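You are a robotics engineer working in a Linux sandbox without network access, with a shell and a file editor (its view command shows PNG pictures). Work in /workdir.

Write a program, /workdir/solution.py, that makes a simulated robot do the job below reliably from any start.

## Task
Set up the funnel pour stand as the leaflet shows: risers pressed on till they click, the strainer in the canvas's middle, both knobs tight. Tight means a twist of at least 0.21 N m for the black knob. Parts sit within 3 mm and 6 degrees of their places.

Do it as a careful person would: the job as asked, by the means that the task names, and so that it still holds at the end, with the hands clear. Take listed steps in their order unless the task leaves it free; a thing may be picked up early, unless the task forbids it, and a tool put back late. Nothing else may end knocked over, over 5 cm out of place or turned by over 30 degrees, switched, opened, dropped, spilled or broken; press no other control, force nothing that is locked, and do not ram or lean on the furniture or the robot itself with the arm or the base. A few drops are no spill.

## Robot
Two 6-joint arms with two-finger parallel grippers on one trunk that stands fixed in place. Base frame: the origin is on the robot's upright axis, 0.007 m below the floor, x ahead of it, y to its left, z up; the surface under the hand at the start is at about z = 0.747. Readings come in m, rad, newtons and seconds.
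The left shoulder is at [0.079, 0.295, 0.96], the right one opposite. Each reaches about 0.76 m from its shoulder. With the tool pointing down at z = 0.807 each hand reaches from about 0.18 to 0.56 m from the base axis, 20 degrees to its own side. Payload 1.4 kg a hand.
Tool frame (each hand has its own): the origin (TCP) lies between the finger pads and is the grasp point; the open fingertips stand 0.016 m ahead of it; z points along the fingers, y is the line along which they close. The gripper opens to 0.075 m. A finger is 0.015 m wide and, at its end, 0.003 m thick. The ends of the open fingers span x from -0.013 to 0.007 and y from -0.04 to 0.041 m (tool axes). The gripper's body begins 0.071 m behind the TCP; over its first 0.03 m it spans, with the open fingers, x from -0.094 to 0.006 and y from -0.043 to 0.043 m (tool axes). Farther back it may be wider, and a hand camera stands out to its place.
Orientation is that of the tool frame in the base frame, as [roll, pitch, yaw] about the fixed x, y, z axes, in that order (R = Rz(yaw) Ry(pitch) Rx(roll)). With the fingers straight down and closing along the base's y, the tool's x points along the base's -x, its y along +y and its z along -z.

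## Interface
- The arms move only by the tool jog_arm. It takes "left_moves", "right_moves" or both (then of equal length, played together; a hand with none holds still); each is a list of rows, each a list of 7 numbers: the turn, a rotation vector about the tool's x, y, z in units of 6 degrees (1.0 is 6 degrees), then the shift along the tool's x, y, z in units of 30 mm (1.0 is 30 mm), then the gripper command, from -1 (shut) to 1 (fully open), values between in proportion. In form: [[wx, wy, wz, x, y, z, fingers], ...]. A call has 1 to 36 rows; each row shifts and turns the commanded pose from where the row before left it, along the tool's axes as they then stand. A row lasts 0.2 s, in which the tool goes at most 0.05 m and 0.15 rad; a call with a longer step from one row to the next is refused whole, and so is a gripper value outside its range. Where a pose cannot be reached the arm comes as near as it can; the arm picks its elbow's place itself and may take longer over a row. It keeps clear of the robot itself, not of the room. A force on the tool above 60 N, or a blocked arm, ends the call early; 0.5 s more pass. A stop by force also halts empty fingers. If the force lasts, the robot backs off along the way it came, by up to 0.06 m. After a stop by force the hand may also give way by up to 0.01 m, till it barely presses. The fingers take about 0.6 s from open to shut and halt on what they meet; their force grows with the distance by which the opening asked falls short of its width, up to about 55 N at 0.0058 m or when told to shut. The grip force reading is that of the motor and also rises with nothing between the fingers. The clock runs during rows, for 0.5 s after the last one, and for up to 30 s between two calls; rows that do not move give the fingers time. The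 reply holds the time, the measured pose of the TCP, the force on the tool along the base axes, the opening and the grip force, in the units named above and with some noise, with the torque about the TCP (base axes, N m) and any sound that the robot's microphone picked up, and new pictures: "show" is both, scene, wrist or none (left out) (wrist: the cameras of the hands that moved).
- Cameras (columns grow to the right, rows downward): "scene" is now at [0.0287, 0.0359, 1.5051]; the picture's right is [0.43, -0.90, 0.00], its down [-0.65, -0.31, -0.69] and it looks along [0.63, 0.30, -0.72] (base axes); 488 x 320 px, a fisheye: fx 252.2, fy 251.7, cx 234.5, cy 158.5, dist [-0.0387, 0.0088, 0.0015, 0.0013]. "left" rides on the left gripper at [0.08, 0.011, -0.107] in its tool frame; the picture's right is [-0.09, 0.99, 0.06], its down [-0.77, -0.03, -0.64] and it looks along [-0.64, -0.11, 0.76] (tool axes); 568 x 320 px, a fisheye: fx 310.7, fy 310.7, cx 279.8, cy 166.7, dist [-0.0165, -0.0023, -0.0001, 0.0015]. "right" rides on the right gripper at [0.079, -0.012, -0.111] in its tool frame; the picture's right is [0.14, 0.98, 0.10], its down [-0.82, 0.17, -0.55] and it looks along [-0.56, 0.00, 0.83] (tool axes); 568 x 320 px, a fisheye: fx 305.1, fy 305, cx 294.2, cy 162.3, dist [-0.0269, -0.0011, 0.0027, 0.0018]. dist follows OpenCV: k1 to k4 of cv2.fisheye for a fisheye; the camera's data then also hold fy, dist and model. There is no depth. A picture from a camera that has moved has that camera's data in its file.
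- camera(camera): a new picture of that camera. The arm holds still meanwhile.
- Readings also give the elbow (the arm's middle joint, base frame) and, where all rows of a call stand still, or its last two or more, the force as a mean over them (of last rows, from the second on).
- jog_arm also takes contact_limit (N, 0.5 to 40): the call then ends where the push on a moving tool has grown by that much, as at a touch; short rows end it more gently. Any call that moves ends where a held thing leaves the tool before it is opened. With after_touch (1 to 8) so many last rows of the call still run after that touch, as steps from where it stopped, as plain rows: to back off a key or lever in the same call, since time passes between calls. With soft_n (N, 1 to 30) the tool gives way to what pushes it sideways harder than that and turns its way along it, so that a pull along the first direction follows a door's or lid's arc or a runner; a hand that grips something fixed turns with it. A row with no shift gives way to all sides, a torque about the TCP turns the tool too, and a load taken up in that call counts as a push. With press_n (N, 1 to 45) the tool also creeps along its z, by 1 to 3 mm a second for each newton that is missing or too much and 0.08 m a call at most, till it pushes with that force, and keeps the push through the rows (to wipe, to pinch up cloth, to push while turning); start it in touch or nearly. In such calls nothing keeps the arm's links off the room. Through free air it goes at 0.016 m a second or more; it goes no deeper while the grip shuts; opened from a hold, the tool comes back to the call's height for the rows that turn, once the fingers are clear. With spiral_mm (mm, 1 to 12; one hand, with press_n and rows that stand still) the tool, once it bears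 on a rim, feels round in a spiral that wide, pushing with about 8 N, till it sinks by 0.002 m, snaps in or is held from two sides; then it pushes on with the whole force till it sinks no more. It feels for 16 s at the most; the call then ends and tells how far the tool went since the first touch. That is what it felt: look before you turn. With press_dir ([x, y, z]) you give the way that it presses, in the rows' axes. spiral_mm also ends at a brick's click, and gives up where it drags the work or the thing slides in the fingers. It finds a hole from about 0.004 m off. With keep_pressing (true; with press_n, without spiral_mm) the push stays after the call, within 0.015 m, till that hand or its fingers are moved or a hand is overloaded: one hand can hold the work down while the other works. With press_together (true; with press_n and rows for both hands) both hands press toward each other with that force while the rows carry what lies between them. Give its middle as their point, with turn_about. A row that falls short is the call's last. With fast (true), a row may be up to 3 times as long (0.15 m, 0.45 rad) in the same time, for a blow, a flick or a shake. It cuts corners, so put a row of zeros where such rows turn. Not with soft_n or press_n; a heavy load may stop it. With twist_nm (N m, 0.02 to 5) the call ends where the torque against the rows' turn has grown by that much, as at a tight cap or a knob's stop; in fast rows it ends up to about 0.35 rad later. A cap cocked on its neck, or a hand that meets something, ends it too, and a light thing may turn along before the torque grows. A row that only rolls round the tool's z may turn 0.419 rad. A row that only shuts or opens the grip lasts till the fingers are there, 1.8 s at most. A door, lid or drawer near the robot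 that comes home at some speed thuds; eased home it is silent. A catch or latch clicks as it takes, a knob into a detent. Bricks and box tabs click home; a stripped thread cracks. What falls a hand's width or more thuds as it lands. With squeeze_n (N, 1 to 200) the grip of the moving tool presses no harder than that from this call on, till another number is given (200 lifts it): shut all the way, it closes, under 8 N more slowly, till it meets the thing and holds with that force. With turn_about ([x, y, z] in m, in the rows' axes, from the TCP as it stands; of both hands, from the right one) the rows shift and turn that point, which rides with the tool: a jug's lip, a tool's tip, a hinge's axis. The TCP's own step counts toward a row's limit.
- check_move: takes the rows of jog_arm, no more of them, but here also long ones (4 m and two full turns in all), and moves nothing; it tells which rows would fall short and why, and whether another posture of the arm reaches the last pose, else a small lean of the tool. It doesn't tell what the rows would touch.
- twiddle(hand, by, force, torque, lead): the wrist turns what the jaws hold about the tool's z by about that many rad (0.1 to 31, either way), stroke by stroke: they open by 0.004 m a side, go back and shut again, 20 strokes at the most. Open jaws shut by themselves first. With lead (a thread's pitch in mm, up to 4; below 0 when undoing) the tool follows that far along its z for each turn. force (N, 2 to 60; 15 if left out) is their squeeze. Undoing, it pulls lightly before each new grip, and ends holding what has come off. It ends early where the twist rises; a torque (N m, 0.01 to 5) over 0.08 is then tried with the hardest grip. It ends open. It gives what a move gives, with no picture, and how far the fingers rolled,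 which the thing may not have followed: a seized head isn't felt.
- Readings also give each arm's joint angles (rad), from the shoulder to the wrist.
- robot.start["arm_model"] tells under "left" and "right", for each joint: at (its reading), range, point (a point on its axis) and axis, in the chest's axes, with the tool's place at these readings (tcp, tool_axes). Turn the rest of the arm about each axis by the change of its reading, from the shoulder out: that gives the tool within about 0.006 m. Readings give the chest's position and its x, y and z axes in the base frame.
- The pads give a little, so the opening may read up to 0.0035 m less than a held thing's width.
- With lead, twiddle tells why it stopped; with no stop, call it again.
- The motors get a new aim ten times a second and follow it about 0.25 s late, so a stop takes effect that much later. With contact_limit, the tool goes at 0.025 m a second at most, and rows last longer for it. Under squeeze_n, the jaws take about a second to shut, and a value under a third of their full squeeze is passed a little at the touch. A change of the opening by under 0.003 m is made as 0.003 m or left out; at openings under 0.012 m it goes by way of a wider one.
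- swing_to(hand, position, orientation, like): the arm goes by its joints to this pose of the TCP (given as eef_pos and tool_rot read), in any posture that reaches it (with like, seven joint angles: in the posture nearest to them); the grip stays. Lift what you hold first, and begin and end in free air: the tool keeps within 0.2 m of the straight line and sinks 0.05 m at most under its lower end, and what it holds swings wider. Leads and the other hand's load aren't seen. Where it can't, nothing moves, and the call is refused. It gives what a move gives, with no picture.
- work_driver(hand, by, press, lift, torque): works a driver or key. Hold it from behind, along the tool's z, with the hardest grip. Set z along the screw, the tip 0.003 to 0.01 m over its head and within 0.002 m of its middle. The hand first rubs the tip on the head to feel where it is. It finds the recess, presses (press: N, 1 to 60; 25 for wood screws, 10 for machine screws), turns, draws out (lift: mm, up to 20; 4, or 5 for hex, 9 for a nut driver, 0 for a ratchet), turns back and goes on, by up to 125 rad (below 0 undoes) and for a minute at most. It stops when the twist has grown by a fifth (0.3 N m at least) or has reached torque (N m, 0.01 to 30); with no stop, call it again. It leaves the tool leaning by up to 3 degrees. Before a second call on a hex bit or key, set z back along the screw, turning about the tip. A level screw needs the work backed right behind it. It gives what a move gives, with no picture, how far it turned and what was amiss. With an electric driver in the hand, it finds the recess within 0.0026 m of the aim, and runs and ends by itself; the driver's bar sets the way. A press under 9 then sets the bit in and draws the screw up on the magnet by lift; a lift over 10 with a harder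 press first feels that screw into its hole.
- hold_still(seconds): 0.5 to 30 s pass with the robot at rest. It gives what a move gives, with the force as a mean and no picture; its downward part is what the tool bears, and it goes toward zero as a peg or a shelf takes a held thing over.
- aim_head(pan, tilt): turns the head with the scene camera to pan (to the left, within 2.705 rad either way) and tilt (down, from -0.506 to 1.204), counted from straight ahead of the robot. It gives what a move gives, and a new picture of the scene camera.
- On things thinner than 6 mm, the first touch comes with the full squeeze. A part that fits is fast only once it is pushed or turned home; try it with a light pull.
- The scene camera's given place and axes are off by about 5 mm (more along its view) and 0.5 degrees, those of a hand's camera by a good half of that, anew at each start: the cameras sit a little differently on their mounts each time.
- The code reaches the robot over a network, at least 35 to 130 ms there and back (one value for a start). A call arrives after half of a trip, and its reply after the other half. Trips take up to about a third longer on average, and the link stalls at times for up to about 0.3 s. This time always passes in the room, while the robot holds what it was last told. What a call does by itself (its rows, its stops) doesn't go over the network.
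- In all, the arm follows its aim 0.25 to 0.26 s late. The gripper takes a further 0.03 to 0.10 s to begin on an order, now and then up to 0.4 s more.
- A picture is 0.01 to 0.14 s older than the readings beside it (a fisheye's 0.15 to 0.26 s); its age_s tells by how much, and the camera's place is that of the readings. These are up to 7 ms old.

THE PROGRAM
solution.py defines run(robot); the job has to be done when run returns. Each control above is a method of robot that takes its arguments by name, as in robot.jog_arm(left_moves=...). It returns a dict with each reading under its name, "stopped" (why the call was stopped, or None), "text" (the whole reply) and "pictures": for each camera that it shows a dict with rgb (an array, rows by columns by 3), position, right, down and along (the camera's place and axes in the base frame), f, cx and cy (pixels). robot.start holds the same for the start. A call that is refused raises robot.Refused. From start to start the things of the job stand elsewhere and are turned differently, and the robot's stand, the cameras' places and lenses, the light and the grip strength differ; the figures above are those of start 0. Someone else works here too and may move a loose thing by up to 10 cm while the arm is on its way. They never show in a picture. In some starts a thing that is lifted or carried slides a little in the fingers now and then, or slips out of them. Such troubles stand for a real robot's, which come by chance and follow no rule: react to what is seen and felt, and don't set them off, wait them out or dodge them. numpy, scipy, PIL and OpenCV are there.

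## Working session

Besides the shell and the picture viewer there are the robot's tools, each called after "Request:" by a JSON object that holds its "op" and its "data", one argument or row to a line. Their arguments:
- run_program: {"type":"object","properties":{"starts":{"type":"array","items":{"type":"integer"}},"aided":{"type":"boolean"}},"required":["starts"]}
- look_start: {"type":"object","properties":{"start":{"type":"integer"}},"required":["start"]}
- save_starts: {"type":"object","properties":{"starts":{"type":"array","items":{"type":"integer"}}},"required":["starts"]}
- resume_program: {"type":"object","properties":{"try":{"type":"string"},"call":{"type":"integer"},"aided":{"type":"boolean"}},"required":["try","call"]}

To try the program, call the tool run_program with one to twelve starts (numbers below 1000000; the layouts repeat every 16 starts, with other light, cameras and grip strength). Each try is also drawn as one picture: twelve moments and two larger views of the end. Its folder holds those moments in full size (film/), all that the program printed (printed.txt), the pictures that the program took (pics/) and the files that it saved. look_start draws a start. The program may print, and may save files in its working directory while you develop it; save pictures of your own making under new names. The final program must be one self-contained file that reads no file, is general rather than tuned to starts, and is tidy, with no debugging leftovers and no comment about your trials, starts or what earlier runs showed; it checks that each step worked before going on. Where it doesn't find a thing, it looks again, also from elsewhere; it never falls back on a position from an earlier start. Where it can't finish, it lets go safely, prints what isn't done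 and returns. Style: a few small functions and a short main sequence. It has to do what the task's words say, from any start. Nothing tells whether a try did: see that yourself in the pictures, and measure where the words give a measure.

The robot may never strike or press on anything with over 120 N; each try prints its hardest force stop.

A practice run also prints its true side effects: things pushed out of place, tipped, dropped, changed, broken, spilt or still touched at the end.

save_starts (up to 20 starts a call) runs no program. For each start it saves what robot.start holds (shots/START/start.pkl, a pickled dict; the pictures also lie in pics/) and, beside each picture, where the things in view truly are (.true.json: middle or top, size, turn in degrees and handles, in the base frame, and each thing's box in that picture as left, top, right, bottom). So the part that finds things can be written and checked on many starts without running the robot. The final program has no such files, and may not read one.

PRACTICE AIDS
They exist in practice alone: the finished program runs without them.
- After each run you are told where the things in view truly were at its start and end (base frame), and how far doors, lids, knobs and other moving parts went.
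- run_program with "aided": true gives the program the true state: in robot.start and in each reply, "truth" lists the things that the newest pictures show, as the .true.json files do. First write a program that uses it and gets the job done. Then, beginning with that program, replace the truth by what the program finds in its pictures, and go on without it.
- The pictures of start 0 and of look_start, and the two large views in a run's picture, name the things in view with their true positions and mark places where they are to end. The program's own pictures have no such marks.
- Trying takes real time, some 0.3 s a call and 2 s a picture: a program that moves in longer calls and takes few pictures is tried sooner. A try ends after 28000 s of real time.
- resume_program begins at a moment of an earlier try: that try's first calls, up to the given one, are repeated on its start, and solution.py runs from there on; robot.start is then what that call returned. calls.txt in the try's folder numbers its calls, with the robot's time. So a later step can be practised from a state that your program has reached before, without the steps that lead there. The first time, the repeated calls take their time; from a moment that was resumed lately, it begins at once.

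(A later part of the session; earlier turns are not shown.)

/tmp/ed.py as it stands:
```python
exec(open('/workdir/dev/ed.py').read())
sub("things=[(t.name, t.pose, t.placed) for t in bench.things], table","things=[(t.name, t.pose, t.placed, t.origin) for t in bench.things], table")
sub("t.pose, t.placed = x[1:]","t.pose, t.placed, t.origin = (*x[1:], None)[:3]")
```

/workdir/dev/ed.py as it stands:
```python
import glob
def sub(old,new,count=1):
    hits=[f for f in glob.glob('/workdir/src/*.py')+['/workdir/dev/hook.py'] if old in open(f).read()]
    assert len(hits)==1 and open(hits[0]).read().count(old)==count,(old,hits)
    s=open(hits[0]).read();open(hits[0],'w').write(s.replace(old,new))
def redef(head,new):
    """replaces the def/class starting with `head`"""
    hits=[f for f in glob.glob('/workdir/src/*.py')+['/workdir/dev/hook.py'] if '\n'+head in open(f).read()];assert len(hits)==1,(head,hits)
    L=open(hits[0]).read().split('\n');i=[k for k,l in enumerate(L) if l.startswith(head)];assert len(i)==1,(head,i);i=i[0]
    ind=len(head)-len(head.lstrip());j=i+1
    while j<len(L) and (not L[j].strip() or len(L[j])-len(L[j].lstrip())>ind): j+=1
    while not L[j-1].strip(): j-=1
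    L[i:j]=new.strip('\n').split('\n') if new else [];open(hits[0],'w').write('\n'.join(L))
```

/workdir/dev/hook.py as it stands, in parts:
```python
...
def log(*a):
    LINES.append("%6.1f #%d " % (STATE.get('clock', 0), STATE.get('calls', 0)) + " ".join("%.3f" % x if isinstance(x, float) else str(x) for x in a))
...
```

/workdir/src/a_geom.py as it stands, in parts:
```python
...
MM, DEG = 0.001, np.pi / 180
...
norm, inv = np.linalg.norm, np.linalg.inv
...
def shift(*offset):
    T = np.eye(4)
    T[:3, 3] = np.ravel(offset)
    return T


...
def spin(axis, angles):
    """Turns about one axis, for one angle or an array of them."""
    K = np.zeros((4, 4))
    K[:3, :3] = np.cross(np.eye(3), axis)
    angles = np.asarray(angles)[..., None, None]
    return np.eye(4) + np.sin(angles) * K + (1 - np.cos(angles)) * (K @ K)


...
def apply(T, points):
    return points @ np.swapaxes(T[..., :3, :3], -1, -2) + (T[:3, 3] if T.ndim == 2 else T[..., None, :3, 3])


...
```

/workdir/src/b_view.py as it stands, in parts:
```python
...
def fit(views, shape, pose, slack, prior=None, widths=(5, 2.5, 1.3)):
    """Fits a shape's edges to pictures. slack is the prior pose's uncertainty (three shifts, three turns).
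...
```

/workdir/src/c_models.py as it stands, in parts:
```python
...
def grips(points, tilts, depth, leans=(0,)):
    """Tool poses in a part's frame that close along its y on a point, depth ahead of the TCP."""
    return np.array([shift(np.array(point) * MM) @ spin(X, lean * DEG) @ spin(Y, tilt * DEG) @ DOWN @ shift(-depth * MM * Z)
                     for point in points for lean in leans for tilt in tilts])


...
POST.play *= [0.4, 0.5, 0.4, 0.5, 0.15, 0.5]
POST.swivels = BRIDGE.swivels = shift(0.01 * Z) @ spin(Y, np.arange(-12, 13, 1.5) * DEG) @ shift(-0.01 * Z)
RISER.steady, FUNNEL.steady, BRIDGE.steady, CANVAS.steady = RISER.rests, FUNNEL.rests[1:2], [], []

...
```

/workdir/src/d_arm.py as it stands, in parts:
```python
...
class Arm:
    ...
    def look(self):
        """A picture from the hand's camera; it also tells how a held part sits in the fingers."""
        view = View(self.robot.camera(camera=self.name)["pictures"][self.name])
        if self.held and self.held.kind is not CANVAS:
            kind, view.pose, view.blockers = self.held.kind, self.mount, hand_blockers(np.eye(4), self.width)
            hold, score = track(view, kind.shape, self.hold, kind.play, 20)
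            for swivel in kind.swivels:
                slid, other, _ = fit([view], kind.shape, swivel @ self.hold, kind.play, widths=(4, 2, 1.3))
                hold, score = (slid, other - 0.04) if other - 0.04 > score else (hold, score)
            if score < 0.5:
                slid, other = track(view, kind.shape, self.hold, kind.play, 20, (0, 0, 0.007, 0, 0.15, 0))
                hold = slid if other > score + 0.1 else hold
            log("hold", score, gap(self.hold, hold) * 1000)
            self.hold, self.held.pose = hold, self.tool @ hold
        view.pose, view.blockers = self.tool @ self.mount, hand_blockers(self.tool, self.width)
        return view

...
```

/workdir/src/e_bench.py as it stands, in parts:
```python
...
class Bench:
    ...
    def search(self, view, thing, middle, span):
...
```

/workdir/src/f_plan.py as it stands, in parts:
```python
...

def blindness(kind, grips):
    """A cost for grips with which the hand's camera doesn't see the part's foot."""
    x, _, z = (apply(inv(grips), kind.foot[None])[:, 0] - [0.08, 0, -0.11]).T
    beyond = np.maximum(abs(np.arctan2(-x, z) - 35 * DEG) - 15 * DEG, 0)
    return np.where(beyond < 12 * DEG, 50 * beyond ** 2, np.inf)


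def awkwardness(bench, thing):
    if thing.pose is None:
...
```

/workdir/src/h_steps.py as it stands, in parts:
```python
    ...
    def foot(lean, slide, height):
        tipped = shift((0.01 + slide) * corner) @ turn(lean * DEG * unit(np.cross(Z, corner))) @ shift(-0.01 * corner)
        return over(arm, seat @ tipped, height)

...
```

View /tmp/m.png

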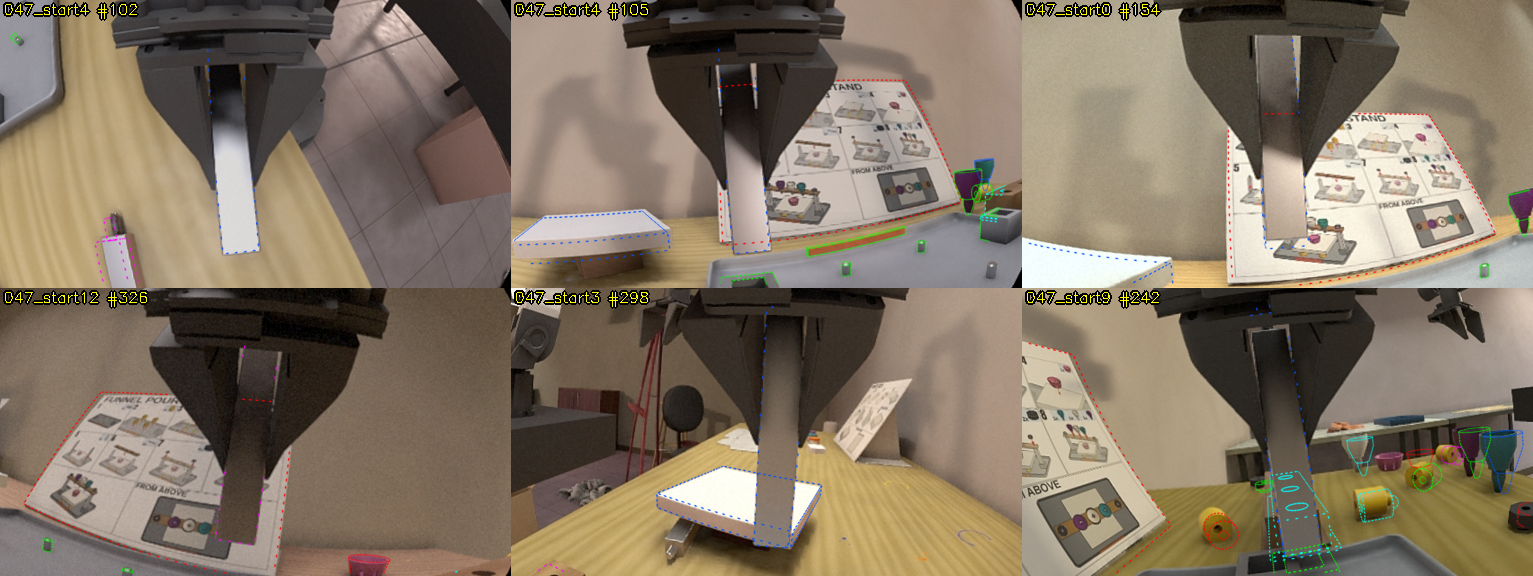

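```bash
cd /workdir && python3 - <<'E'
exec(open('dev/ed.py').read())
redef('def blindness(','''
def blindness(kind, grips):
    """A cost for grips with which the hand's camera doesn't look down on the upright part's foot."""
    x, _, z = (apply(inv(grips), kind.foot[None])[:, 0] - [0.08, 0, -0.11]).T
    beyond = np.maximum(abs(np.arctan2(-x, z) - 35 * DEG) - 15 * DEG, 0)
    beyond = np.maximum(beyond, (np.arccos(grips[:, 2, :3] @ [0.57, 0, -0.82]) - 42 * DEG) / 2)
    return np.where(beyond < 12 * DEG, 50 * beyond ** 2, np.inf)
''')
sub("""            for swivel in kind.swivels:
                slid, other, _ = fit([view], kind.shape, swivel @ self.hold, kind.play, widths=(4, 2, 1.3))
                hold, score = (slid, other - 0.04) if other - 0.04 > score else (hold, score)
""","""            for swivel in kind.swivels:
                slid, other, _ = fit([view], kind.shape, shift(0.01 * Z) @ spin(Y, swivel) @ shift(-0.01 * Z) @ self.hold, kind.play, widths=(4, 2, 1.3))
                hold, score = max((hold, score), (slid, other - 0.03 - 0.45 * abs(swivel)), key=lambda found: found[1])
""")
sub("shift(0.01 * Z) @ spin(Y, np.arange(-12, 13, 1.5) * DEG) @ shift(-0.01 * Z)\n","np.arange(-12, 13, 1.5) * DEG\n")
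E
python3 - <<'E'
import re,glob
for s in (0,1,4,5,6,8,9,11,12,13,14):
    o=[];on=0
    for l in open(f'runs/047_start{s}/log.txt'):
        l=re.sub(r' +',' ',l[7:].strip()).replace('[ ','[')
        if 'plan bridge' in l:
            on=1
            if 'grip 39' not in l:o.append('\n   '+l.split()[0]+' '+re.search(r'arm \d grip \d+',l).group(0))
        if 'DONE bridge' in l:break
        if not on:continue
        if ' felt ' in l:o.append('f%.0f'%float(re.findall(r'\[.*?\]',l)[1][1:-1].split()[2]))
        if ' swing ' in l:last=re.search(r'TRUE \[.*? .*? (.*?)\]',l).group(1);o.append('s%.0f'%(float(last)-133))
        if ' check ' in l:o.append('chk '+' '.join(l.split()[3:6]))
        if 'SETBACK' in l:o.append('!')
    print(s,' '.join(o).strip())
E
```

```text
0 #1060 arm 1 grip 17 f-2 s9 s3 s4 s3 s2 s3 s5 s2 chk 0.640 0.654 1.978
1 #326 arm 0 grip 1 f15 f15 f15 f16 f16 f-1 s9 s9 s9 s9 s9 s9 s9 s9 chk 0.497 0.609 10.452 
   #446 arm 0 grip 2 f13 f15 f15 f16 f16 f15 f16 f16 f15 f16 f15 f-1 s9 s9 s9 s9 s9 s9 s8 s8 chk 0.357 0.535 7.249 
   #602 arm 0 grip 3 f13 f16 f15 f15 f15 f16 f-0 s4 s4 s2 s2 s2 s3 s2 s4 chk 0.598 0.622 2.687
4 #510 arm 1 grip 1 f2 s2 s2 s3 s2 s2 s2 s4 s3 chk 0.621 0.637 2.805
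5 #250 arm 0 grip 1 f9 f9 f9 f9 f9 f9 f9 f9 f8 f8 f9 f8 f8 f9 f9 f9 ! f9 f7 s9 s9 s9 s9 s9 s10 s9 s9 chk 0.146 0.623 13.516 
   #546 arm 0 grip 1 ! ! ! ! ! !
6 #956 arm 1 grip 10 f7 s18 s18 s18 s18 s18 s18 s17 s18 chk 0.190 0.316 22.412 chk 0.201 0.307 7.424 
   #1026 arm 1 grip 6 f-1 s6 s3 s4 s5 s2 s2 s2 s3 chk 0.546 0.558 1.942
8 #178 arm 0 grip 1 f-0 s9 s10 s9 s9 s10 s9 s5 s3 chk 0.601 0.614 2.579
9 #508 arm 1 grip 1 f1 s5 s3 s3 s3 s3 s3 s4 s2 chk 0.570 0.585 2.609
11 #361 arm 0 grip 1 f-6 s6 s3 s3 s3 s4 s4 s4 s5 chk 0.445 0.616 7.672 
   #411 arm 0 grip 2 f10 f3 s9 s9 s9 s0 s1 s2 s2 s1 chk 0.601 0.617 2.512
12 #1162 arm 1 grip 26 f12 f2 s7 s1 s2 s3 s2 s2 s5 s1 chk 0.629 0.641 2.335
13 #453 arm 0 grip 1 ! ! 
   #505 arm 0 grip 3 f10 f16 f15 f19 f15 f16 f15 f16 f15 f16 f-2 s6 s2 s3 s3 s4 s2 s1 s4 chk 0.635 0.646 2.122
14 #325 arm 0 grip 2 f11 f15 f15 f15 ! f7 s9 s9 s9 s9 s8 s9 s9 s9 chk 0.428 0.621 13.021 
   #437 arm 0 grip 3 f9 f9 f9 f-4 s6 s4 s2 s4 s4 s5 s4 s4 chk 0.614 0.637 3.309
```

```bash
cd /workdir && wc -l src/* && cat src/a_geom.py src/b_view.py src/c_models.py
```

```text
  160 src/a_geom.py
  229 src/b_view.py
  158 src/c_models.py
  222 src/d_arm.py
  251 src/e_bench.py
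   91 src/f_plan.py
  159 src/g_hands.py
  166 src/h_steps.py
   77 src/i_main.py
 1513 total
import itertools
from contextlib import suppress

import cv2
import numpy as np
from scipy.ndimage import maximum_filter
from scipy.optimize import least_squares
from scipy.spatial import ConvexHull
from scipy.spatial.transform import Rotation

cv2.setNumThreads(1)
MM, DEG = 0.001, np.pi / 180
X, Y, Z = np.eye(3)
norm, inv = np.linalg.norm, np.linalg.inv


# ---------------------------------------------------------------- poses

def unit(v):
    return v / np.maximum(norm(v, axis=-1, keepdims=True), 1e-12)


def shift(*offset):
    T = np.eye(4)
    T[:3, 3] = np.ravel(offset)
    return T


def turn(rotvec):
    T = np.eye(4)
    T[:3, :3] = cv2.Rodrigues(np.asarray(rotvec, float))[0]
    return T


def spin(axis, angles):
    """Turns about one axis, for one angle or an array of them."""
    K = np.zeros((4, 4))
    K[:3, :3] = np.cross(np.eye(3), axis)
    angles = np.asarray(angles)[..., None, None]
    return np.eye(4) + np.sin(angles) * K + (1 - np.cos(angles)) * (K @ K)


def rotvec(T):
    R = T[:3, :3]
    if np.trace(R) > 2.9999:
        return np.array([R[2, 1] - R[1, 2], R[0, 2] - R[2, 0], R[1, 0] - R[0, 1]]) / 2
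    return cv2.Rodrigues(np.ascontiguousarray(R))[0].ravel()


def frame(x, y, z, origin=(0, 0, 0)):
    return np.vstack([np.column_stack([x, y, z, origin]), [0, 0, 0, 1]])


def apply(T, points):
    return points @ np.swapaxes(T[..., :3, :3], -1, -2) + (T[:3, 3] if T.ndim == 2 else T[..., None, :3, 3])


def nudged(T, step):
    """T shifted by step[:3] and turned about its own origin by step[3:], both in the outer axes."""
    out = turn(step[3:]) @ T
    out[:3, 3] = T[:3, 3] + step[:3]
    return out


def gap(A, B):
    """The step that nudges A onto B."""
    return np.concatenate([B[:3, 3] - A[:3, 3], rotvec(B[:3, :3] @ A[:3, :3].T)])


def nearest(poses, T):
    return poses[norm(poses - T, axis=(1, 2)).argmin()]


def angle(a, b):
    return np.arccos(np.clip(unit(a) @ unit(b), -1, 1))


# ---------------------------------------------------------------- shapes (given in mm)

def box(x, y, z):
    """Corners of a box; each argument is a (low, high) pair or a half width."""
    spans = [(-s, s) if np.isscalar(s) else s for s in (x, y, z)]
    return np.array(list(itertools.product(*spans)), float)


def ring(radius, z, x=0.0, y=0.0, sides=24):
    a = (np.arange(sides) + 0.5) * 2 * np.pi / sides
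    return np.column_stack([x + radius * np.cos(a), y + radius * np.sin(a), np.full(sides, z)])


def hole(radius, z, facing=Z, **where):
    rim = ring(radius, z, **where)
    return np.vstack([rim, rim[:1]]), facing


def lathe(*profile, **where):
    return np.vstack([ring(radius, z, **where) for radius, z in profile])


class Shape:
    """A union of convex pieces. Marks are lines (points, outward normal) on it, which count `bold` times; open shells hide nothing."""

    def __init__(self, pieces, marks=(), shells=(), step=4.0, bold=1):
        self.pieces, self.marks, self.planes, edges = pieces, marks, [], []
        for points in [*pieces, *shells]:
            hull = ConvexHull(points)
            self.planes.append(np.unique(hull.equations.round(4), axis=0) * [1, 1, 1, MM])
            normals = hull.equations[:, :3]
            for face, (corners, others) in enumerate(zip(hull.simplices, hull.neighbors)):
                for k, other in enumerate(others):
                    if other > face and normals[face] @ normals[other] < 0.99999:
                        a, b = points[np.delete(corners, k)]
                        edges.append((a, b, normals[face], normals[other], normals[face] @ normals[other] < 0.6))
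        del self.planes[len(pieces):]
        for line, normal in marks:
            edges += [(a, b, normal, normal, True) for a, b in zip(line, line[1:])]
        rows = []
        for a, b, first, second, sharp in edges:
            n = int(np.ceil(norm(b - a) / step - 0.01))
            rows += [[*(a + (b - a) * (i + 0.5) / n) * MM, *(b - a) / n * MM, *first, *second, sharp] for i in range(n)]
        self.points, self.tangents, self.first, self.second, sharp = np.hsplit(np.array(rows), [3, 6, 9, 12])
        self.sharp = sharp[:, 0] > 0
        self.tangents[(self.first == self.second).all(axis=1)] *= bold
        self.corners = np.vstack([*pieces, *shells, *(line for line, _ in marks)]) * MM
        self.centre = (self.corners.max(axis=0) + self.corners.min(axis=0)) / 2
        self.half = np.ptp(self.corners, axis=0) / 2
        self.radius = norm(self.corners - self.centre, axis=1).max()

    def distance(self, points):
        """Roughly how far each point lies outside."""
        return np.min([(points @ p[:, :3].T + p[:, 3]).max(axis=1) for p in self.planes], axis=0)

    def bottom(self, pose):
        return apply(pose, self.corners)[:, 2].min()

    def hides(self, points, eye, grow=-0.3 * MM):
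        hidden = np.zeros(len(points), bool)
        near = norm(np.cross(unit(points - eye), self.centre - eye), axis=1) < self.radius + 2 * MM
        for p in self.planes if near.any() else ():
            rate = (eye - points[near]) @ p[:, :3].T + 1e-12
            t = (grow - points[near] @ p[:, :3].T - p[:, 3]) / rate
            hidden[near] |= np.where(rate < 0, t, 0).max(axis=1, initial=0) < np.where(rate > 0, t, 1).min(axis=1, initial=1)
        return hidden

    def facing(self, eye):
        first, second = (((eye - self.points) * n).sum(axis=1) > 0 for n in (self.first, self.second))
        return np.flatnonzero((first != second) | (self.sharp & first))

    def outline(self, eye):
        """Indices of the edge samples that show from a place."""
        index = self.facing(eye)
        return index[~self.hides(self.points[index], eye)]




def joined(parts):
    """One shape made of several (shape, pose)."""
    pieces = [apply(pose, piece * MM) / MM for shape, pose in parts for piece in shape.pieces]
    return Shape(pieces, [(apply(pose, line * MM) / MM, pose[:3, :3] @ normal) for shape, pose in parts for line, normal in shape.marks])
# ---------------------------------------------------------------- pictures

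RESTING = [0.01, 0.01, 0.004, 0.012, 0.012, 0.2]  # how far a thing on the table may differ from a guess
OPPONENT = np.array([[0.33, 0.33, 0.33], [1.0, -1.0, 0.0], [0.4, 0.4, -0.8]], np.float32)


def gradients(rgb):
    smooth, level = cv2.GaussianBlur(rgb, (0, 0), 0.8), cv2.GaussianBlur(rgb, (0, 0), 5) + 20
    return [cv2.transform(cv2.Sobel(smooth, -1, a, 1 - a, scale=0.125) / level, OPPONENT) for a in (1, 0)]


def edginess(gx, gy, nx, ny):
    """From 0 to 1: how clearly the gradients show an edge across a normal."""
    across, along = (np.sqrt(np.einsum("ijk,ijk->ij", g, g)) for g in (gx * nx + gy * ny, gx * ny - gy * nx))
    strength = np.maximum(across - 0.7 * along, 0)
    return strength / (strength + 0.03)


def tint(rgb):
    """Redness, yellowness and brightness, as logarithms."""
    r, g, b = np.moveaxis(np.log(rgb + 12), -1, 0)
    return np.stack([r - g, (r + g) / 2 - b, np.max([r, g, b], axis=0)], axis=-1)


class View:
    """One picture, with its lens, the camera's pose and the things (shape, pose) that may block it."""

    def __init__(self, picture):
        self.rgb = np.ascontiguousarray(picture["rgb"][..., :3], np.float32)
        self.size = np.array(self.rgb.shape[1::-1])
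        self.focal = np.array([picture["f"], picture.get("fy", picture["f"])])
        self.centre = np.array([picture["cx"], picture["cy"]])
        self.lens = np.r_[np.asarray(picture["dist"])[::-1], 1.0]
        self.pose = frame(picture["right"], picture["down"], picture["along"], picture["position"])
        self.blockers, self.others = [], []
        self.gradients = gradients(self.rgb)

    def pixels(self, local):
        r = np.maximum(np.hypot(local[..., 0], local[..., 1]), 1e-9)
        theta = np.minimum(np.arctan2(r, local[..., 2]), 1.5)
        return local[..., :2] * (theta * np.polyval(self.lens, theta ** 2) / r)[..., None] * self.focal + self.centre

    def project(self, points):
        return self.pixels(apply(inv(self.pose), points))

    def rays(self, pixels):
        flat = (np.asarray(pixels, float) - self.centre) / self.focal
        theta = bent = norm(flat, axis=-1, keepdims=True)
        for _ in range(5):
            theta = bent / np.polyval(self.lens, theta ** 2)
        return np.concatenate([unit(flat) * np.sin(theta), np.cos(theta)], axis=-1) @ self.pose[:3, :3].T

    def on_level(self, pixels, z):
        rays = self.rays(pixels)
        return self.pose[:3, 3] + rays * (z - self.pose[2, 3]) / np.minimum(rays[..., 2:], -1e-3)

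    def sample(self, image, pixels):
        grid = np.asarray(pixels, np.float32)
        out = cv2.remap(image, grid.reshape(len(grid), -1, 2), None, cv2.INTER_LINEAR, borderMode=cv2.BORDER_REPLICATE)
        return out.reshape(grid.shape[:-1] + image.shape[2:])

    def shows(self, points):
        uv = self.project(points)
        clear = ((uv > 3) & (uv < self.size - 4)).all(axis=1) & (norm((uv - self.centre) / self.focal, axis=1) < 0.98)
        for shape, pose in self.blockers + self.others:
            back = inv(pose)
            clear[clear] = ~shape.hides(apply(back, points[clear]), apply(back, self.pose[:3, 3]), 1.0 * MM)
        return clear

    def outline(self, shape, pose):
        """The shape's visible edge samples: own points, pixels, normals in the picture and lengths."""
        index = shape.outline(apply(inv(pose), self.pose[:3, 3]))
        index = index[self.shows(apply(pose, shape.points[index]))]
        points, half = shape.points[index], shape.tangents[index] / 2
        a, uv, b = self.project(apply(pose, np.array([points - half, points, points + half])))
        return points, uv, unit(b - a) @ [[0, 1], [-1, 0]], np.minimum(norm(b - a, axis=1), 6)

    def edginess(self, pixels, normals):
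        """Edginess across each sample's normal, at pixels given as samples by places."""
        return edginess(*(self.sample(g, pixels) for g in self.gradients), *normals.T.astype(np.float32)[..., None, None])


class Edges:
    """The edges that a picture offers near a shape's outline, and how a pose agrees with them."""

    def __init__(self, view, shape, pose, reach):
        self.view = view
        self.points, self.uv, self.normals, self.length = view.outline(shape, pose)
        steps = np.arange(-reach - 1, reach + 2)
        e = np.zeros((0, len(steps)))
        if len(self.uv):
            e = view.edginess(self.uv[:, None] + self.normals[:, None] * steps[:, None], self.normals)
        before, here, after = e[:, :-2], e[:, 1:-1], e[:, 2:]
        self.strength = np.where((here >= before) & (here > after), np.maximum(here - 0.12, 0), 0)
        self.offsets = steps[1:-1] + np.clip((after - before) / (4 * here - 2 * before - 2 * after + 1e-6), -0.5, 0.5)

    def travel(self, local_pose):
        return ((self.view.pixels(apply(local_pose, self.points)) - self.uv) * self.normals).sum(axis=1)

    def match(self, travel, width):
        """For each sample: how far off its likeliest edge lies (pixels), and that edge's weight."""
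        miss = self.offsets - travel[:, None]
        weight = self.strength * np.exp(-0.5 * (miss / width) ** 2)
        rows, best = np.arange(len(miss)), weight.argmax(axis=1)
        return miss[rows, best], weight[rows, best]


def fit(views, shape, pose, slack, prior=None, widths=(5, 2.5, 1.3)):
    """Fits a shape's edges to pictures. slack is the prior pose's uncertainty (three shifts, three turns).

    Returns the pose, a score from 0 to 1 and the information matrix that the pictures gave."""
    prior = pose if prior is None else prior
    stiffness = np.diag(1 / np.square(slack))
    for width in widths:
        found = [Edges(view, shape, pose, int(2 * width + 2)) for view in views]
        for _ in range(4):
            info, pull, score, total = np.zeros((6, 6)), np.zeros(6), 0.0, 10.0
            trials = [pose] + [nudged(pose, 1e-5 * e) for e in np.eye(6)]
            for edges in found:
                back = inv(edges.view.pose)
                travel = np.array([edges.travel(back @ T) for T in trials])
                slope = (travel[1:] - travel[0]) / 1e-5
                miss, weight = edges.match(travel[0], width)
                weighted = slope * weight * edges.length / (6 * width ** 2)
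                info, pull = info + weighted @ slope.T, pull + weighted @ miss
                score, total = score + weight @ edges.length, total + edges.length.sum()
            pose = nudged(pose, np.linalg.solve(info + stiffness, pull + stiffness @ gap(pose, prior)))
    return pose, score / total, info


def slide(view, shape, pose, reach, count=1):
    """The best shifts of the shape's outline over the picture, as turns about the camera."""
    _, uv, normals, length = view.outline(shape, pose)
    if len(uv) < 8:
        return [np.eye(4)]
    keep = slice(None, None, 1 + len(uv) // 200)
    uv, normals, length = uv[keep], normals[keep], length[keep]
    eye, rays = view.pose[:3, 3], view.rays(uv)
    middle = unit(rays.mean(axis=0))
    first = unit(np.cross(middle, view.pose[:3, 0]))
    axes = np.array([first, np.cross(middle, first)]) / view.focal[0]
    flow = np.stack([view.project(eye + rays + np.cross(axis, rays)) - uv for axis in axes], axis=1)
    steps = np.arange(-(reach // 2), reach // 2 + 1) * 2.0
    grid = np.stack(np.meshgrid(steps, steps), axis=-1).reshape(-1, 2)
    score = (length @ view.edginess(uv[:, None] + grid @ flow, normals)).reshape(len(steps), -1).astype(np.float32)
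    peaks = np.where(score >= cv2.dilate(score, np.ones((5, 5))), score, 0).ravel()
    return [shift(eye) @ turn(grid[i] @ axes) @ shift(-eye) for i in np.argsort(-peaks)[:count]]




def likeness(view, points, colour, table):
    """From 0 to 1: how much the picture at these points has a colour (low and high tints) and not the table's."""
    seen = tint(view.sample(view.rgb, view.project(points)))
    relative = seen - table[2] * Z
    alike = np.exp(-0.5 * (((relative - relative.clip(*colour)) / [0.08, 0.1, 0.15]) ** 2).sum(axis=-1))
    if colour is not WOOD:
        alike *= 1 - np.exp(-0.5 * (((seen - table) / [0.08, 0.1, 0.4]) ** 2).sum(axis=-1))
    return np.where(view.shows(points.reshape(-1, 3)).reshape(alike.shape), alike, 0.1).astype(np.float32)


def sweep(view, thing, poses, span, table):
    """Slides the thing's outline at each pose over a top view of the table. Returns the best matches as (score, pose)."""
    shape, eye = thing.kind.shape, view.pose[:3, 3]
    middle = np.r_[poses[0][:2, 3], apply(poses[0], shape.points)[:, 2].mean()]
    cell = max(0.8 * norm(middle - eye) / view.focal[0], min(shape.radius / 22, 0.004))
    (nx, ny), rim = (np.array(span) / cell).astype(int), int(1.8 * shape.radius / cell)
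    plane = middle + np.moveaxis(np.mgrid[-nx - rim:nx + rim + 1, -ny - rim:ny + rim + 1, 0:1][..., 0], 0, -1) * cell
    shown = view.shows(plane.reshape(-1, 3)).reshape(plane.shape[:2])
    gy, gx = gradients(view.sample(cv2.GaussianBlur(view.rgb, (0, 0), 0.4 * cell * view.focal[0] / norm(middle - eye)), view.project(plane)))
    edges = [np.where(shown, edginess(gx, gy, *np.float32([np.sin(a), -np.cos(a)])), 0.2) for a in np.arange(12) * np.pi / 12]
    alike, scores = likeness(view, plane, thing.colour, table), []
    for pose in poses:
        index = shape.outline(apply(inv(pose), eye))
        ends = apply(pose, shape.points[index] + np.multiply.outer([-0.5, 0.5], shape.tangents[index])) - eye
        a, b = (ends * (middle[2] - eye[2]) / ends[..., 2:] + eye - middle)[..., :2] / cell
        length = np.cumsum(norm(b - a, axis=1))
        even = np.searchsorted(length, np.linspace(0, length[-1], 64))
        places, ways = ((a + b)[even] / 2).clip(-rim, rim), np.round(np.arctan2(*(b - a)[even].T[::-1]) * 12 / np.pi).astype(int) % 12
        inside = 0.55 * places[::4] + 0.45 * places.mean(axis=0)
        outline = sum(edges[k][i:i + 2 * nx + 1, j:j + 2 * ny + 1] for k, (i, j) in zip(ways, places.round().astype(int) + rim))
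        colour = sum(alike[i:i + 2 * nx + 1, j:j + 2 * ny + 1] for i, j in inside.round().astype(int) + rim)
        scores.append(outline * np.sqrt(colour))
    scores = np.array(scores)
    peaks = np.argwhere(scores >= np.maximum(maximum_filter(scores, 7, mode="wrap"), 0.7 * scores.max()))
    peaks = peaks[np.argsort(-scores[tuple(peaks.T)])[:5]]
    return [(scores[k, i, j], shift((i - nx) * cell, (j - ny) * cell, 0) @ poses[k]) for k, i, j in peaks]


def search(view, thing, centre, span):
    """The likeliest resting pose of a thing within span (x, y) of a point on the table, and its score."""
    kind, best = thing.kind, (0.0, None)
    around = centre + np.mgrid[-1:1:15j, -1:1:15j, 0:1].reshape(3, -1).T * (np.r_[span, 0] + kind.shape.radius)
    around = around[view.shows(around)]
    if len(around) < 10:
        return best
    table = np.median(tint(view.sample(view.rgb, view.project(around))), axis=0)
    matches = []
    for rest in kind.rests:
        yaws = np.arange(0, 360 // kind.sides if abs(rest[2, 2]) > 0.99 else 360, 7.5 if kind.shape.radius < 0.1 else 3) * DEG
        odds = 1.0 if rest is kind.rests[0] else 0.88
        matches += [(odds * score, odds, pose) for score, pose in sweep(view, thing, shift(centre) @ spin(Z, yaws) @ rest, span, table)]
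    for _, odds, start in sorted(matches, key=lambda match: -match[0])[:7]:
        pose, score, _ = fit([view], kind.shape, start, RESTING, widths=(3, 2, 1.3))
        inside = apply(pose, 0.55 * kind.shape.points + 0.45 * kind.shape.points.mean(axis=0))
        best = max(best, (odds * score * np.sqrt(likeness(view, inside, thing.colour, table).mean()), pose), key=lambda found: found[0])
    return best


def stud_first(view, thing, pose):
    """Turns a post's pose end for end where the picture shows its stud at the other end."""
    def evidence(pose):
        stud = apply(pose, np.outer([0.133, 0.136, 0.139], Z))
        sight, before = unit(view.pose[:3, 3] - stud[1]), 0 if thing.pose is None else 0.04 * thing.pose[:3, 2] @ pose[:3, 2]
        if not (view.shows(stud).all() and -0.55 < sight @ pose[:3, 2] < 0.85):
            return before
        across = np.outer([-0.008, 0, 0.008], unit(np.cross(sight, pose[:3, 2])))
        left, middle, right = tint(view.sample(view.rgb, view.project(stud + across[:, None]))).mean(axis=1) * [2, 1.5, 1]
        return before + min(norm(middle - left), norm(middle - right)) - 0.22

    return max(pose, pose @ shift(POST_LENGTH * MM * Z) @ spin(X, np.pi), key=evidence) if thing.kind is POST else pose


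def track(view, shape, pose, slack, reach, spread=(0, 0, 0, 0, 0, 0)):
    """Fits a shape that lies within reach pixels of a pose, or of poses spread around it. Returns pose and score."""
    starts = [nudged(pose, np.array(step)) for step in itertools.product(*({-s, 0, s} for s in spread))]
    fits = [fit([view], shape, move @ start, slack, start)[:2]
            for start in starts for move in [np.eye(4), *slide(view, shape, start, reach, 2)]]
    return max(fits, key=lambda found: found[1])


# ---------------------------------------------------------------- the robot's shape and joints

FINGER_OUTLINE = np.array([(6.0, 23.1, -63), (8.2, 22.3, -52.7), (7.6, 6.35, -12.9), (7.4, 1.8, 13.4),
                           (5.5, 0.05, 16.85), (-7.15, -0.45, 13.3), (-41.7, 1.2, -27.4)])
FINGER_TIP = np.array([(7, 0, 16), (7, 2, 16), (-7, 0, 15), (-7, 2, 15), (7, 2, -65), (7, 14, -65), (-74, 2, -65)])
FINGER_ROOT = np.array([(7.5, 1, -12), (7.5, 6, -12), (8, 23, -53), (8, 23, -70), (8, 3, -70), (-40, 3, -70)])
FINGERS = {side: Shape([piece * [1, side, 1] for piece in (FINGER_TIP, FINGER_ROOT)]) for side in (1, -1)}
SLIDE = Shape([box((-94, -18), 58, (-90, -60)), box((-20, 8), (-60, 0), (-80, -61))])
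LINKS = [Shape([box((-100, -20), 40, (-30, 270))], step=1000), Shape([box((-80, 36), 38, (-36, 110))], step=1000),
         Shape([box((-80, -8), 36, (-200, -80)), box((0, 100), 30, (-136, -95))], step=1000)]

# Balls (x, y, z, radius) that fill the moving parts, for keeping clear of things.
FINGER_BALLS = MM * np.array([(5, 1, 14, 2), (-5, 1, 13, 2), (3.5, 1, 4, 3.5), (-11, 1, 4, 3.5), (2, 2, -8, 5),
                              (-10, 2, -8, 5), (-20, 2, -8, 5), (0, 5, -22, 7), (-16, 4, -22, 6), (-31, 3, -22, 6),
                              (-2, 8, -38, 10), (-24, 7, -38, 9), (-44, 4, -38, 8), (-4, 12, -56, 12),
                              (-30, 11, -56, 11), (-58, 9, -56, 10), (-84, 6, -66, 10)])
HAND_BALLS = MM * np.array([(x, y, -80, 15) for x in (-79, -44, -9) for y in (-31, 0, 31)]
                           + [(x, y, -70, 10) for x in (-84, -56, -28, -2) for y in (-49, 49)]
                           + [(-44, 0, z, 31) for z in (-110, -140, -170)]
                           + [(20, 0, -105, 14), (50, 0, -110, 14), (84, -12, -118, 16), (84, 12, -118, 16)])
WRIST_BALLS = MM * np.array([(0, 0, 0, 36), (-20, 0, 40, 34), (-45, 0, 74, 34)])
FOREARM_BALLS = MM * np.array([(-60, 0, z, 33) for z in (60, 110, 160, 205)])
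TRUNK = Shape([box(172, 430, (700, 856))] + [lathe((85, 850), (85, 990), x=60, y=y, sides=12) for y in (-300, 300)], step=1000)

JOINT_LOW = np.array([-2.583, -1.535, 0.3, -1.535, 0.035, -2.059])
JOINT_HIGH = np.array([3.019, 2.059, 3.054, 1.535, 3.106, 2.059])
UPRIGHT, DOWN = np.eye(4), turn(np.pi * Y)


def hand_blockers(tool, width):
    return [(SLIDE, tool)] + [(FINGERS[side], tool @ shift(side * width / 2 * Y)) for side in FINGERS]


def finger_outline(width):
    return Shape([], [((FINGER_OUTLINE + width / MM / 2 * Y) * [1, side, 1], X) for side in (1, -1)], step=2)


def links(side, q):
    """The poses of forearm, wrist and tool at joint angles q, for the right (side 1) or left (-1) arm."""
    q = np.moveaxis(q, -1, 0)
    shoulder = shift(0.06, -0.3 * side, 0.96) @ spin(Z, side * q[0]) @ shift(0.02 * X) @ spin(Y, q[1])
    forearm = shoulder @ shift(0.264 * Z) @ spin(Y, q[2])
    wrist = forearm @ shift(-0.06, 0, 0.245) @ spin(Y, q[3])
    roll = wrist @ shift(0.074 * Z) @ spin(X, side * (q[4] - np.pi / 2)) @ spin(Z, side * q[5])
    return forearm, wrist, roll @ shift(0.044, 0, 0.1663)


def joint_angles(side, tool):
    """The inverse of links. A pose out of reach gives an elbow angle below its limit."""
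    R = tool[..., :3, :3]
    x, y, z = np.moveaxis(tool[..., :3, 3] - R @ [0.044, 0, 0.1663] - [0.06, -0.3 * side, 0.96], -1, 0)
    heading = np.arctan2(y, x)
    R = spin(Z, -heading)[..., :3, :3] @ R
    pitch = np.arctan2(R[..., 0, 2], R[..., 2, 2]) % (2 * np.pi)
    yaw, roll = -np.arcsin(R[..., 1, 2].clip(-1, 1)), np.arctan2(R[..., 1, 0], R[..., 1, 1])
    out, up = np.hypot(x, y) - 0.02 - 0.074 * np.sin(pitch), z - 0.074 * np.cos(pitch)
    upper, fore = 0.264, np.hypot(0.06, 0.245)
    bend = np.arccos(((out ** 2 + up ** 2 - upper ** 2 - fore ** 2) / (2 * upper * fore)).clip(-1, 1))
    shoulder = np.arctan2(out, up) - np.arctan2(fore * np.sin(bend), upper + fore * np.cos(bend))
    elbow = bend + np.arctan2(0.06, 0.245)
    return np.stack([side * heading, shoulder, elbow, pitch - shoulder - elbow, np.pi / 2 + side * yaw, side * roll], -1)


def strain(q):
    """A cost that grows as joints near their limits."""
    room = np.minimum(q - JOINT_LOW, JOINT_HIGH - q)
    return np.where(room.min(axis=-1) > 0.05, np.maximum([0.25, 0.25, 0.7, 0.25, 0.25, 0.25] - room, 0) ** 2 @ [40, 40, 14, 40, 40, 40], np.inf)


# ---------------------------------------------------------------- the kit

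def grips(points, tilts, depth, leans=(0,)):
    """Tool poses in a part's frame that close along its y on a point, depth ahead of the TCP."""
    return np.array([shift(np.array(point) * MM) @ spin(X, lean * DEG) @ spin(Y, tilt * DEG) @ DOWN @ shift(-depth * MM * Z)
                     for point in points for lean in leans for tilt in tilts])


def lying(tilt, height, middle):
    """A resting pose: the part's axis tilted, with the point at `middle` along it at `height`."""
    return shift(height * MM * Z) @ spin(Y, tilt * DEG) @ shift(-middle * MM * Z)


def prised(depth, dip):
    """The pose of a canvas in shut fingers that dip, against a level one that prises them apart. They reach depth over its edge."""
    tip = np.array([depth - 0.075, 0, 0.017])
    return shift(tip) @ spin(Y, dip) @ shift(-tip - (depth * np.sin(dip) + 0.017 * (np.cos(dip) - 1)) / 2 * Z)


class Kind:
    """What is known of a sort of thing. `sides` counts its equal turns about its own z."""

    def __init__(self, shape, sides, rests=(UPRIGHT,), grips=None, squeeze=200):
        self.shape, self.sides, self.grips, self.squeeze = shape, sides, grips, squeeze
        self.spare, self.weight, self.foot = 0.016, 0.0, np.zeros(3)
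        self.play = np.array([2 * MM, 0.7 * MM, 2 * MM, 0.015, 0.06, 0.015])
        self.spins = self.turns = spin(Z, np.arange(sides) * 2 * np.pi / sides)
        self.rests, self.steady, self.drops, self.swivels = rests, rests[:1], self.spins, []
        self.body = self.detail = shape

    def width(self, grips):
        return np.ptp(apply(inv(grips), self.shape.corners)[..., 1], axis=-1)


ROUND = 24
PAN_FLOOR, POST_LENGTH, SPAN, PEG = 8.5, 126.0, 125.0, 42.0
PAN_FITTINGS = ([box((s * SPAN - 17, s * SPAN + 17), 17, (PAN_FLOOR, 34)) for s in (-1, 1)]
                + [lathe((4.05, PAN_FLOOR), (4.05, 18.2), x=a * PEG, y=b * PEG, sides=12) for a in (-1, 1) for b in (-1, 1)]
                + [box(60, (-95.4, -90.3), (11.6, 20))])
SOCKET_MOUTHS = [hole(14.55, 34, x=s * SPAN, sides=4) for s in (-1, 1)]
PAN_RIM = np.vstack([lathe((10, 0), (12, 17), (11, 19), x=a * 142.3, y=b * 82.8, sides=16) for a in (-1, 1) for b in (-1, 1)])
PAN_DETAIL = Shape(PAN_FITTINGS, SOCKET_MOUTHS, step=3)
PAN_BODY = Shape([*PAN_FITTINGS, box(155, 95, (0, PAN_FLOOR))]
                 + [box(*span, (0, 20)) * [s, s, 1] for s in (-1, 1) for span in ((155, (89, 95)), ((149, 155), 95))])
PAN = Kind(Shape(PAN_FITTINGS, SOCKET_MOUTHS, [PAN_RIM], step=8), 1)
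STAND = Kind(Shape([box(100, 30, (0, 4)), box(100, 22, (4, 36))], [hole(10, 36, x=x) for x in (-70, 0, 70)], step=8, bold=2), 2)
LEAFLET = Kind(Shape([np.array([(x, y, z) for y in (-210, 210) for x, z in ((-67, 0), (67, 265), (67, 0))], float)], step=12), 1)
REST = Kind(Shape([box(45, 45, (0, 50))], step=6), 4)
TRESTLE = Kind(Shape([box(84, 6, (0, 14))] + [box((x - 6, x + 6), 30, (0, 14)) for x in (-90, 90)], step=8), 2)

RISER = Kind(Shape([lathe((15, 0), (15, 30)), lathe((6.7, 30), (6.7, 36.5), (3.8, 39))], [hole(4.5, 0, -Z)]), ROUND,
             [lying(90, 15, 19.5), UPRIGHT], np.concatenate([grips([(0, 0, 18)], np.arange(-135, 136, 7.5), 7),
                                                   shift(19.5 * MM * Z) @ spin(X, [-np.pi / 2, np.pi / 2]) @ shift(-8 * MM * Z)]))
KNOB = Kind(Shape([lathe((15.8, 5), (15.8, 16), sides=8), lathe((9, 0), (9, 5))], [hole(4.1, 16), hole(4.1, 0, -Z)]), 8,
            [UPRIGHT], grips([(0, 0, 11.5)], np.arange(-67.5, 46, 7.5), 9.5), 30)
STRAINER = Kind(Shape([lathe((18.6, 0), (25.8, 24.5))]), ROUND,
                [UPRIGHT], grips([(0, 0, 24)], np.arange(-60, 53, 7.5), 5), 7)
FUNNEL = Kind(Shape([lathe((3.8, 0), (8.9, 16), (8.9, 25)), lathe((12.4, 25), (12.4, 27), (23, 51), (23, 66))]), ROUND,
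              [UPRIGHT, lying(71, 14.3, 33), lying(180, 33, 33)], grips([(0, 0, 58)], np.arange(-120, 121, 7.5), 4), 12)
POST = Kind(Shape([box(9.6, 9.6, (0, POST_LENGTH)), lathe((3.7, POST_LENGTH), (3.6, 142), sides=12)], step=6), 4,
            [lying(90, 10, 71)], np.concatenate([grips([(0, 0, 65), (0, 0, 90), (0, 0, 112)], np.arange(-130, 131, 5), 10.5),
                                              grips([(0, 0, 20), (0, 0, 40)], (-115, -90, -65, 65, 90, 115), 10.5)]))
BRIDGE = Kind(Shape([box(145, 17.8, (0, 10))], [hole(4.5, 10, x=x) for x in (-SPAN, SPAN)]
                    + [hole(9.6, 10, x=x) for x in (-56, 0, 56)], step=8, bold=3), 2,
              [shift(14 * MM * Z)], grips([(-66, 0, 6)], np.arange(-45, 46, 7.5), 11, (0, -10, 10)))
CANVAS_EDGE = [shift(x * MM, y * MM, 8.5 * MM) @ spin(Z, heading * DEG) @ spin(Y, np.pi / 2) @ spin(Z, roll * DEG)
               for x, y in ((-58, -10), (-58, 0), (-58, 10)) for heading in range(-30, 31, 15) for roll in (-90, 90)]
CANVAS = Kind(Shape([box(75, 75, (0, 17))], step=8), 4, [shift(36 * MM * Z)], np.array(CANVAS_EDGE), 30)
CANVAS.spins = np.array([side @ prised(0.033, dip * DEG) for side in CANVAS.spins for dip in (15, 20, 25, 30, 35)])
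CANVAS.spare, BRIDGE.foot = 0.028, -SPAN * MM * X
RISER.drops = np.array([side @ shift(abs(tilt) * 0.25 * MM * Z) @ spin(Y, tilt * DEG)
                        for side in RISER.spins for tilt in (0, -15, 15, -22.5, 22.5)])
PAN.body, PAN.detail = PAN_BODY, PAN_DETAIL
POST.weight, BRIDGE.weight, CANVAS.weight = 1.2, 0.6, 0.6
POST.play *= [0.4, 0.5, 0.4, 0.5, 0.15, 0.5]
POST.swivels = BRIDGE.swivels = np.arange(-12, 13, 1.5) * DEG
RISER.steady, FUNNEL.steady, BRIDGE.steady, CANVAS.steady = RISER.rests, FUNNEL.rests[1:2], [], []

# Colours: the lowest and highest redness, yellowness and brightness against the table.
WHITE, BLACK = ((-0.1, -0.1, -0.5), (0.16, 0.24, 2)), ((-0.1, -0.15, -3), (0.16, 0.2, -0.5))
YELLOW, WOOD = ((0.05, 0.8, -0.6), (0.4, 4, 2)), ((0.1, 0.2, -1.0), (0.6, 1.4, 0.5))
PINK, PURPLE = ((0.45, -0.2, -0.5), (1.1, 0.3, 1)), ((0.6, -1.2, -3), (2.0, -0.15, -0.2))
TEAL = (-2.5, -1.2, -3), (-0.5, -0.1, 0.2)
KIT = [("leaflet", LEAFLET, WHITE), ("drip pan", PAN, WHITE), ("canvas", CANVAS, WHITE), ("bridge", BRIDGE, WOOD),
       ("funnel stand", STAND, WOOD), ("strainer", STRAINER, PINK), ("purple funnel", FUNNEL, PURPLE),
       ("teal funnel", FUNNEL, TEAL), *[("riser", RISER, YELLOW)] * 4, *[("post", POST, WHITE)] * 2,
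       ("white funnel", FUNNEL, WHITE), *[("knob", KNOB, BLACK)] * 2]
```

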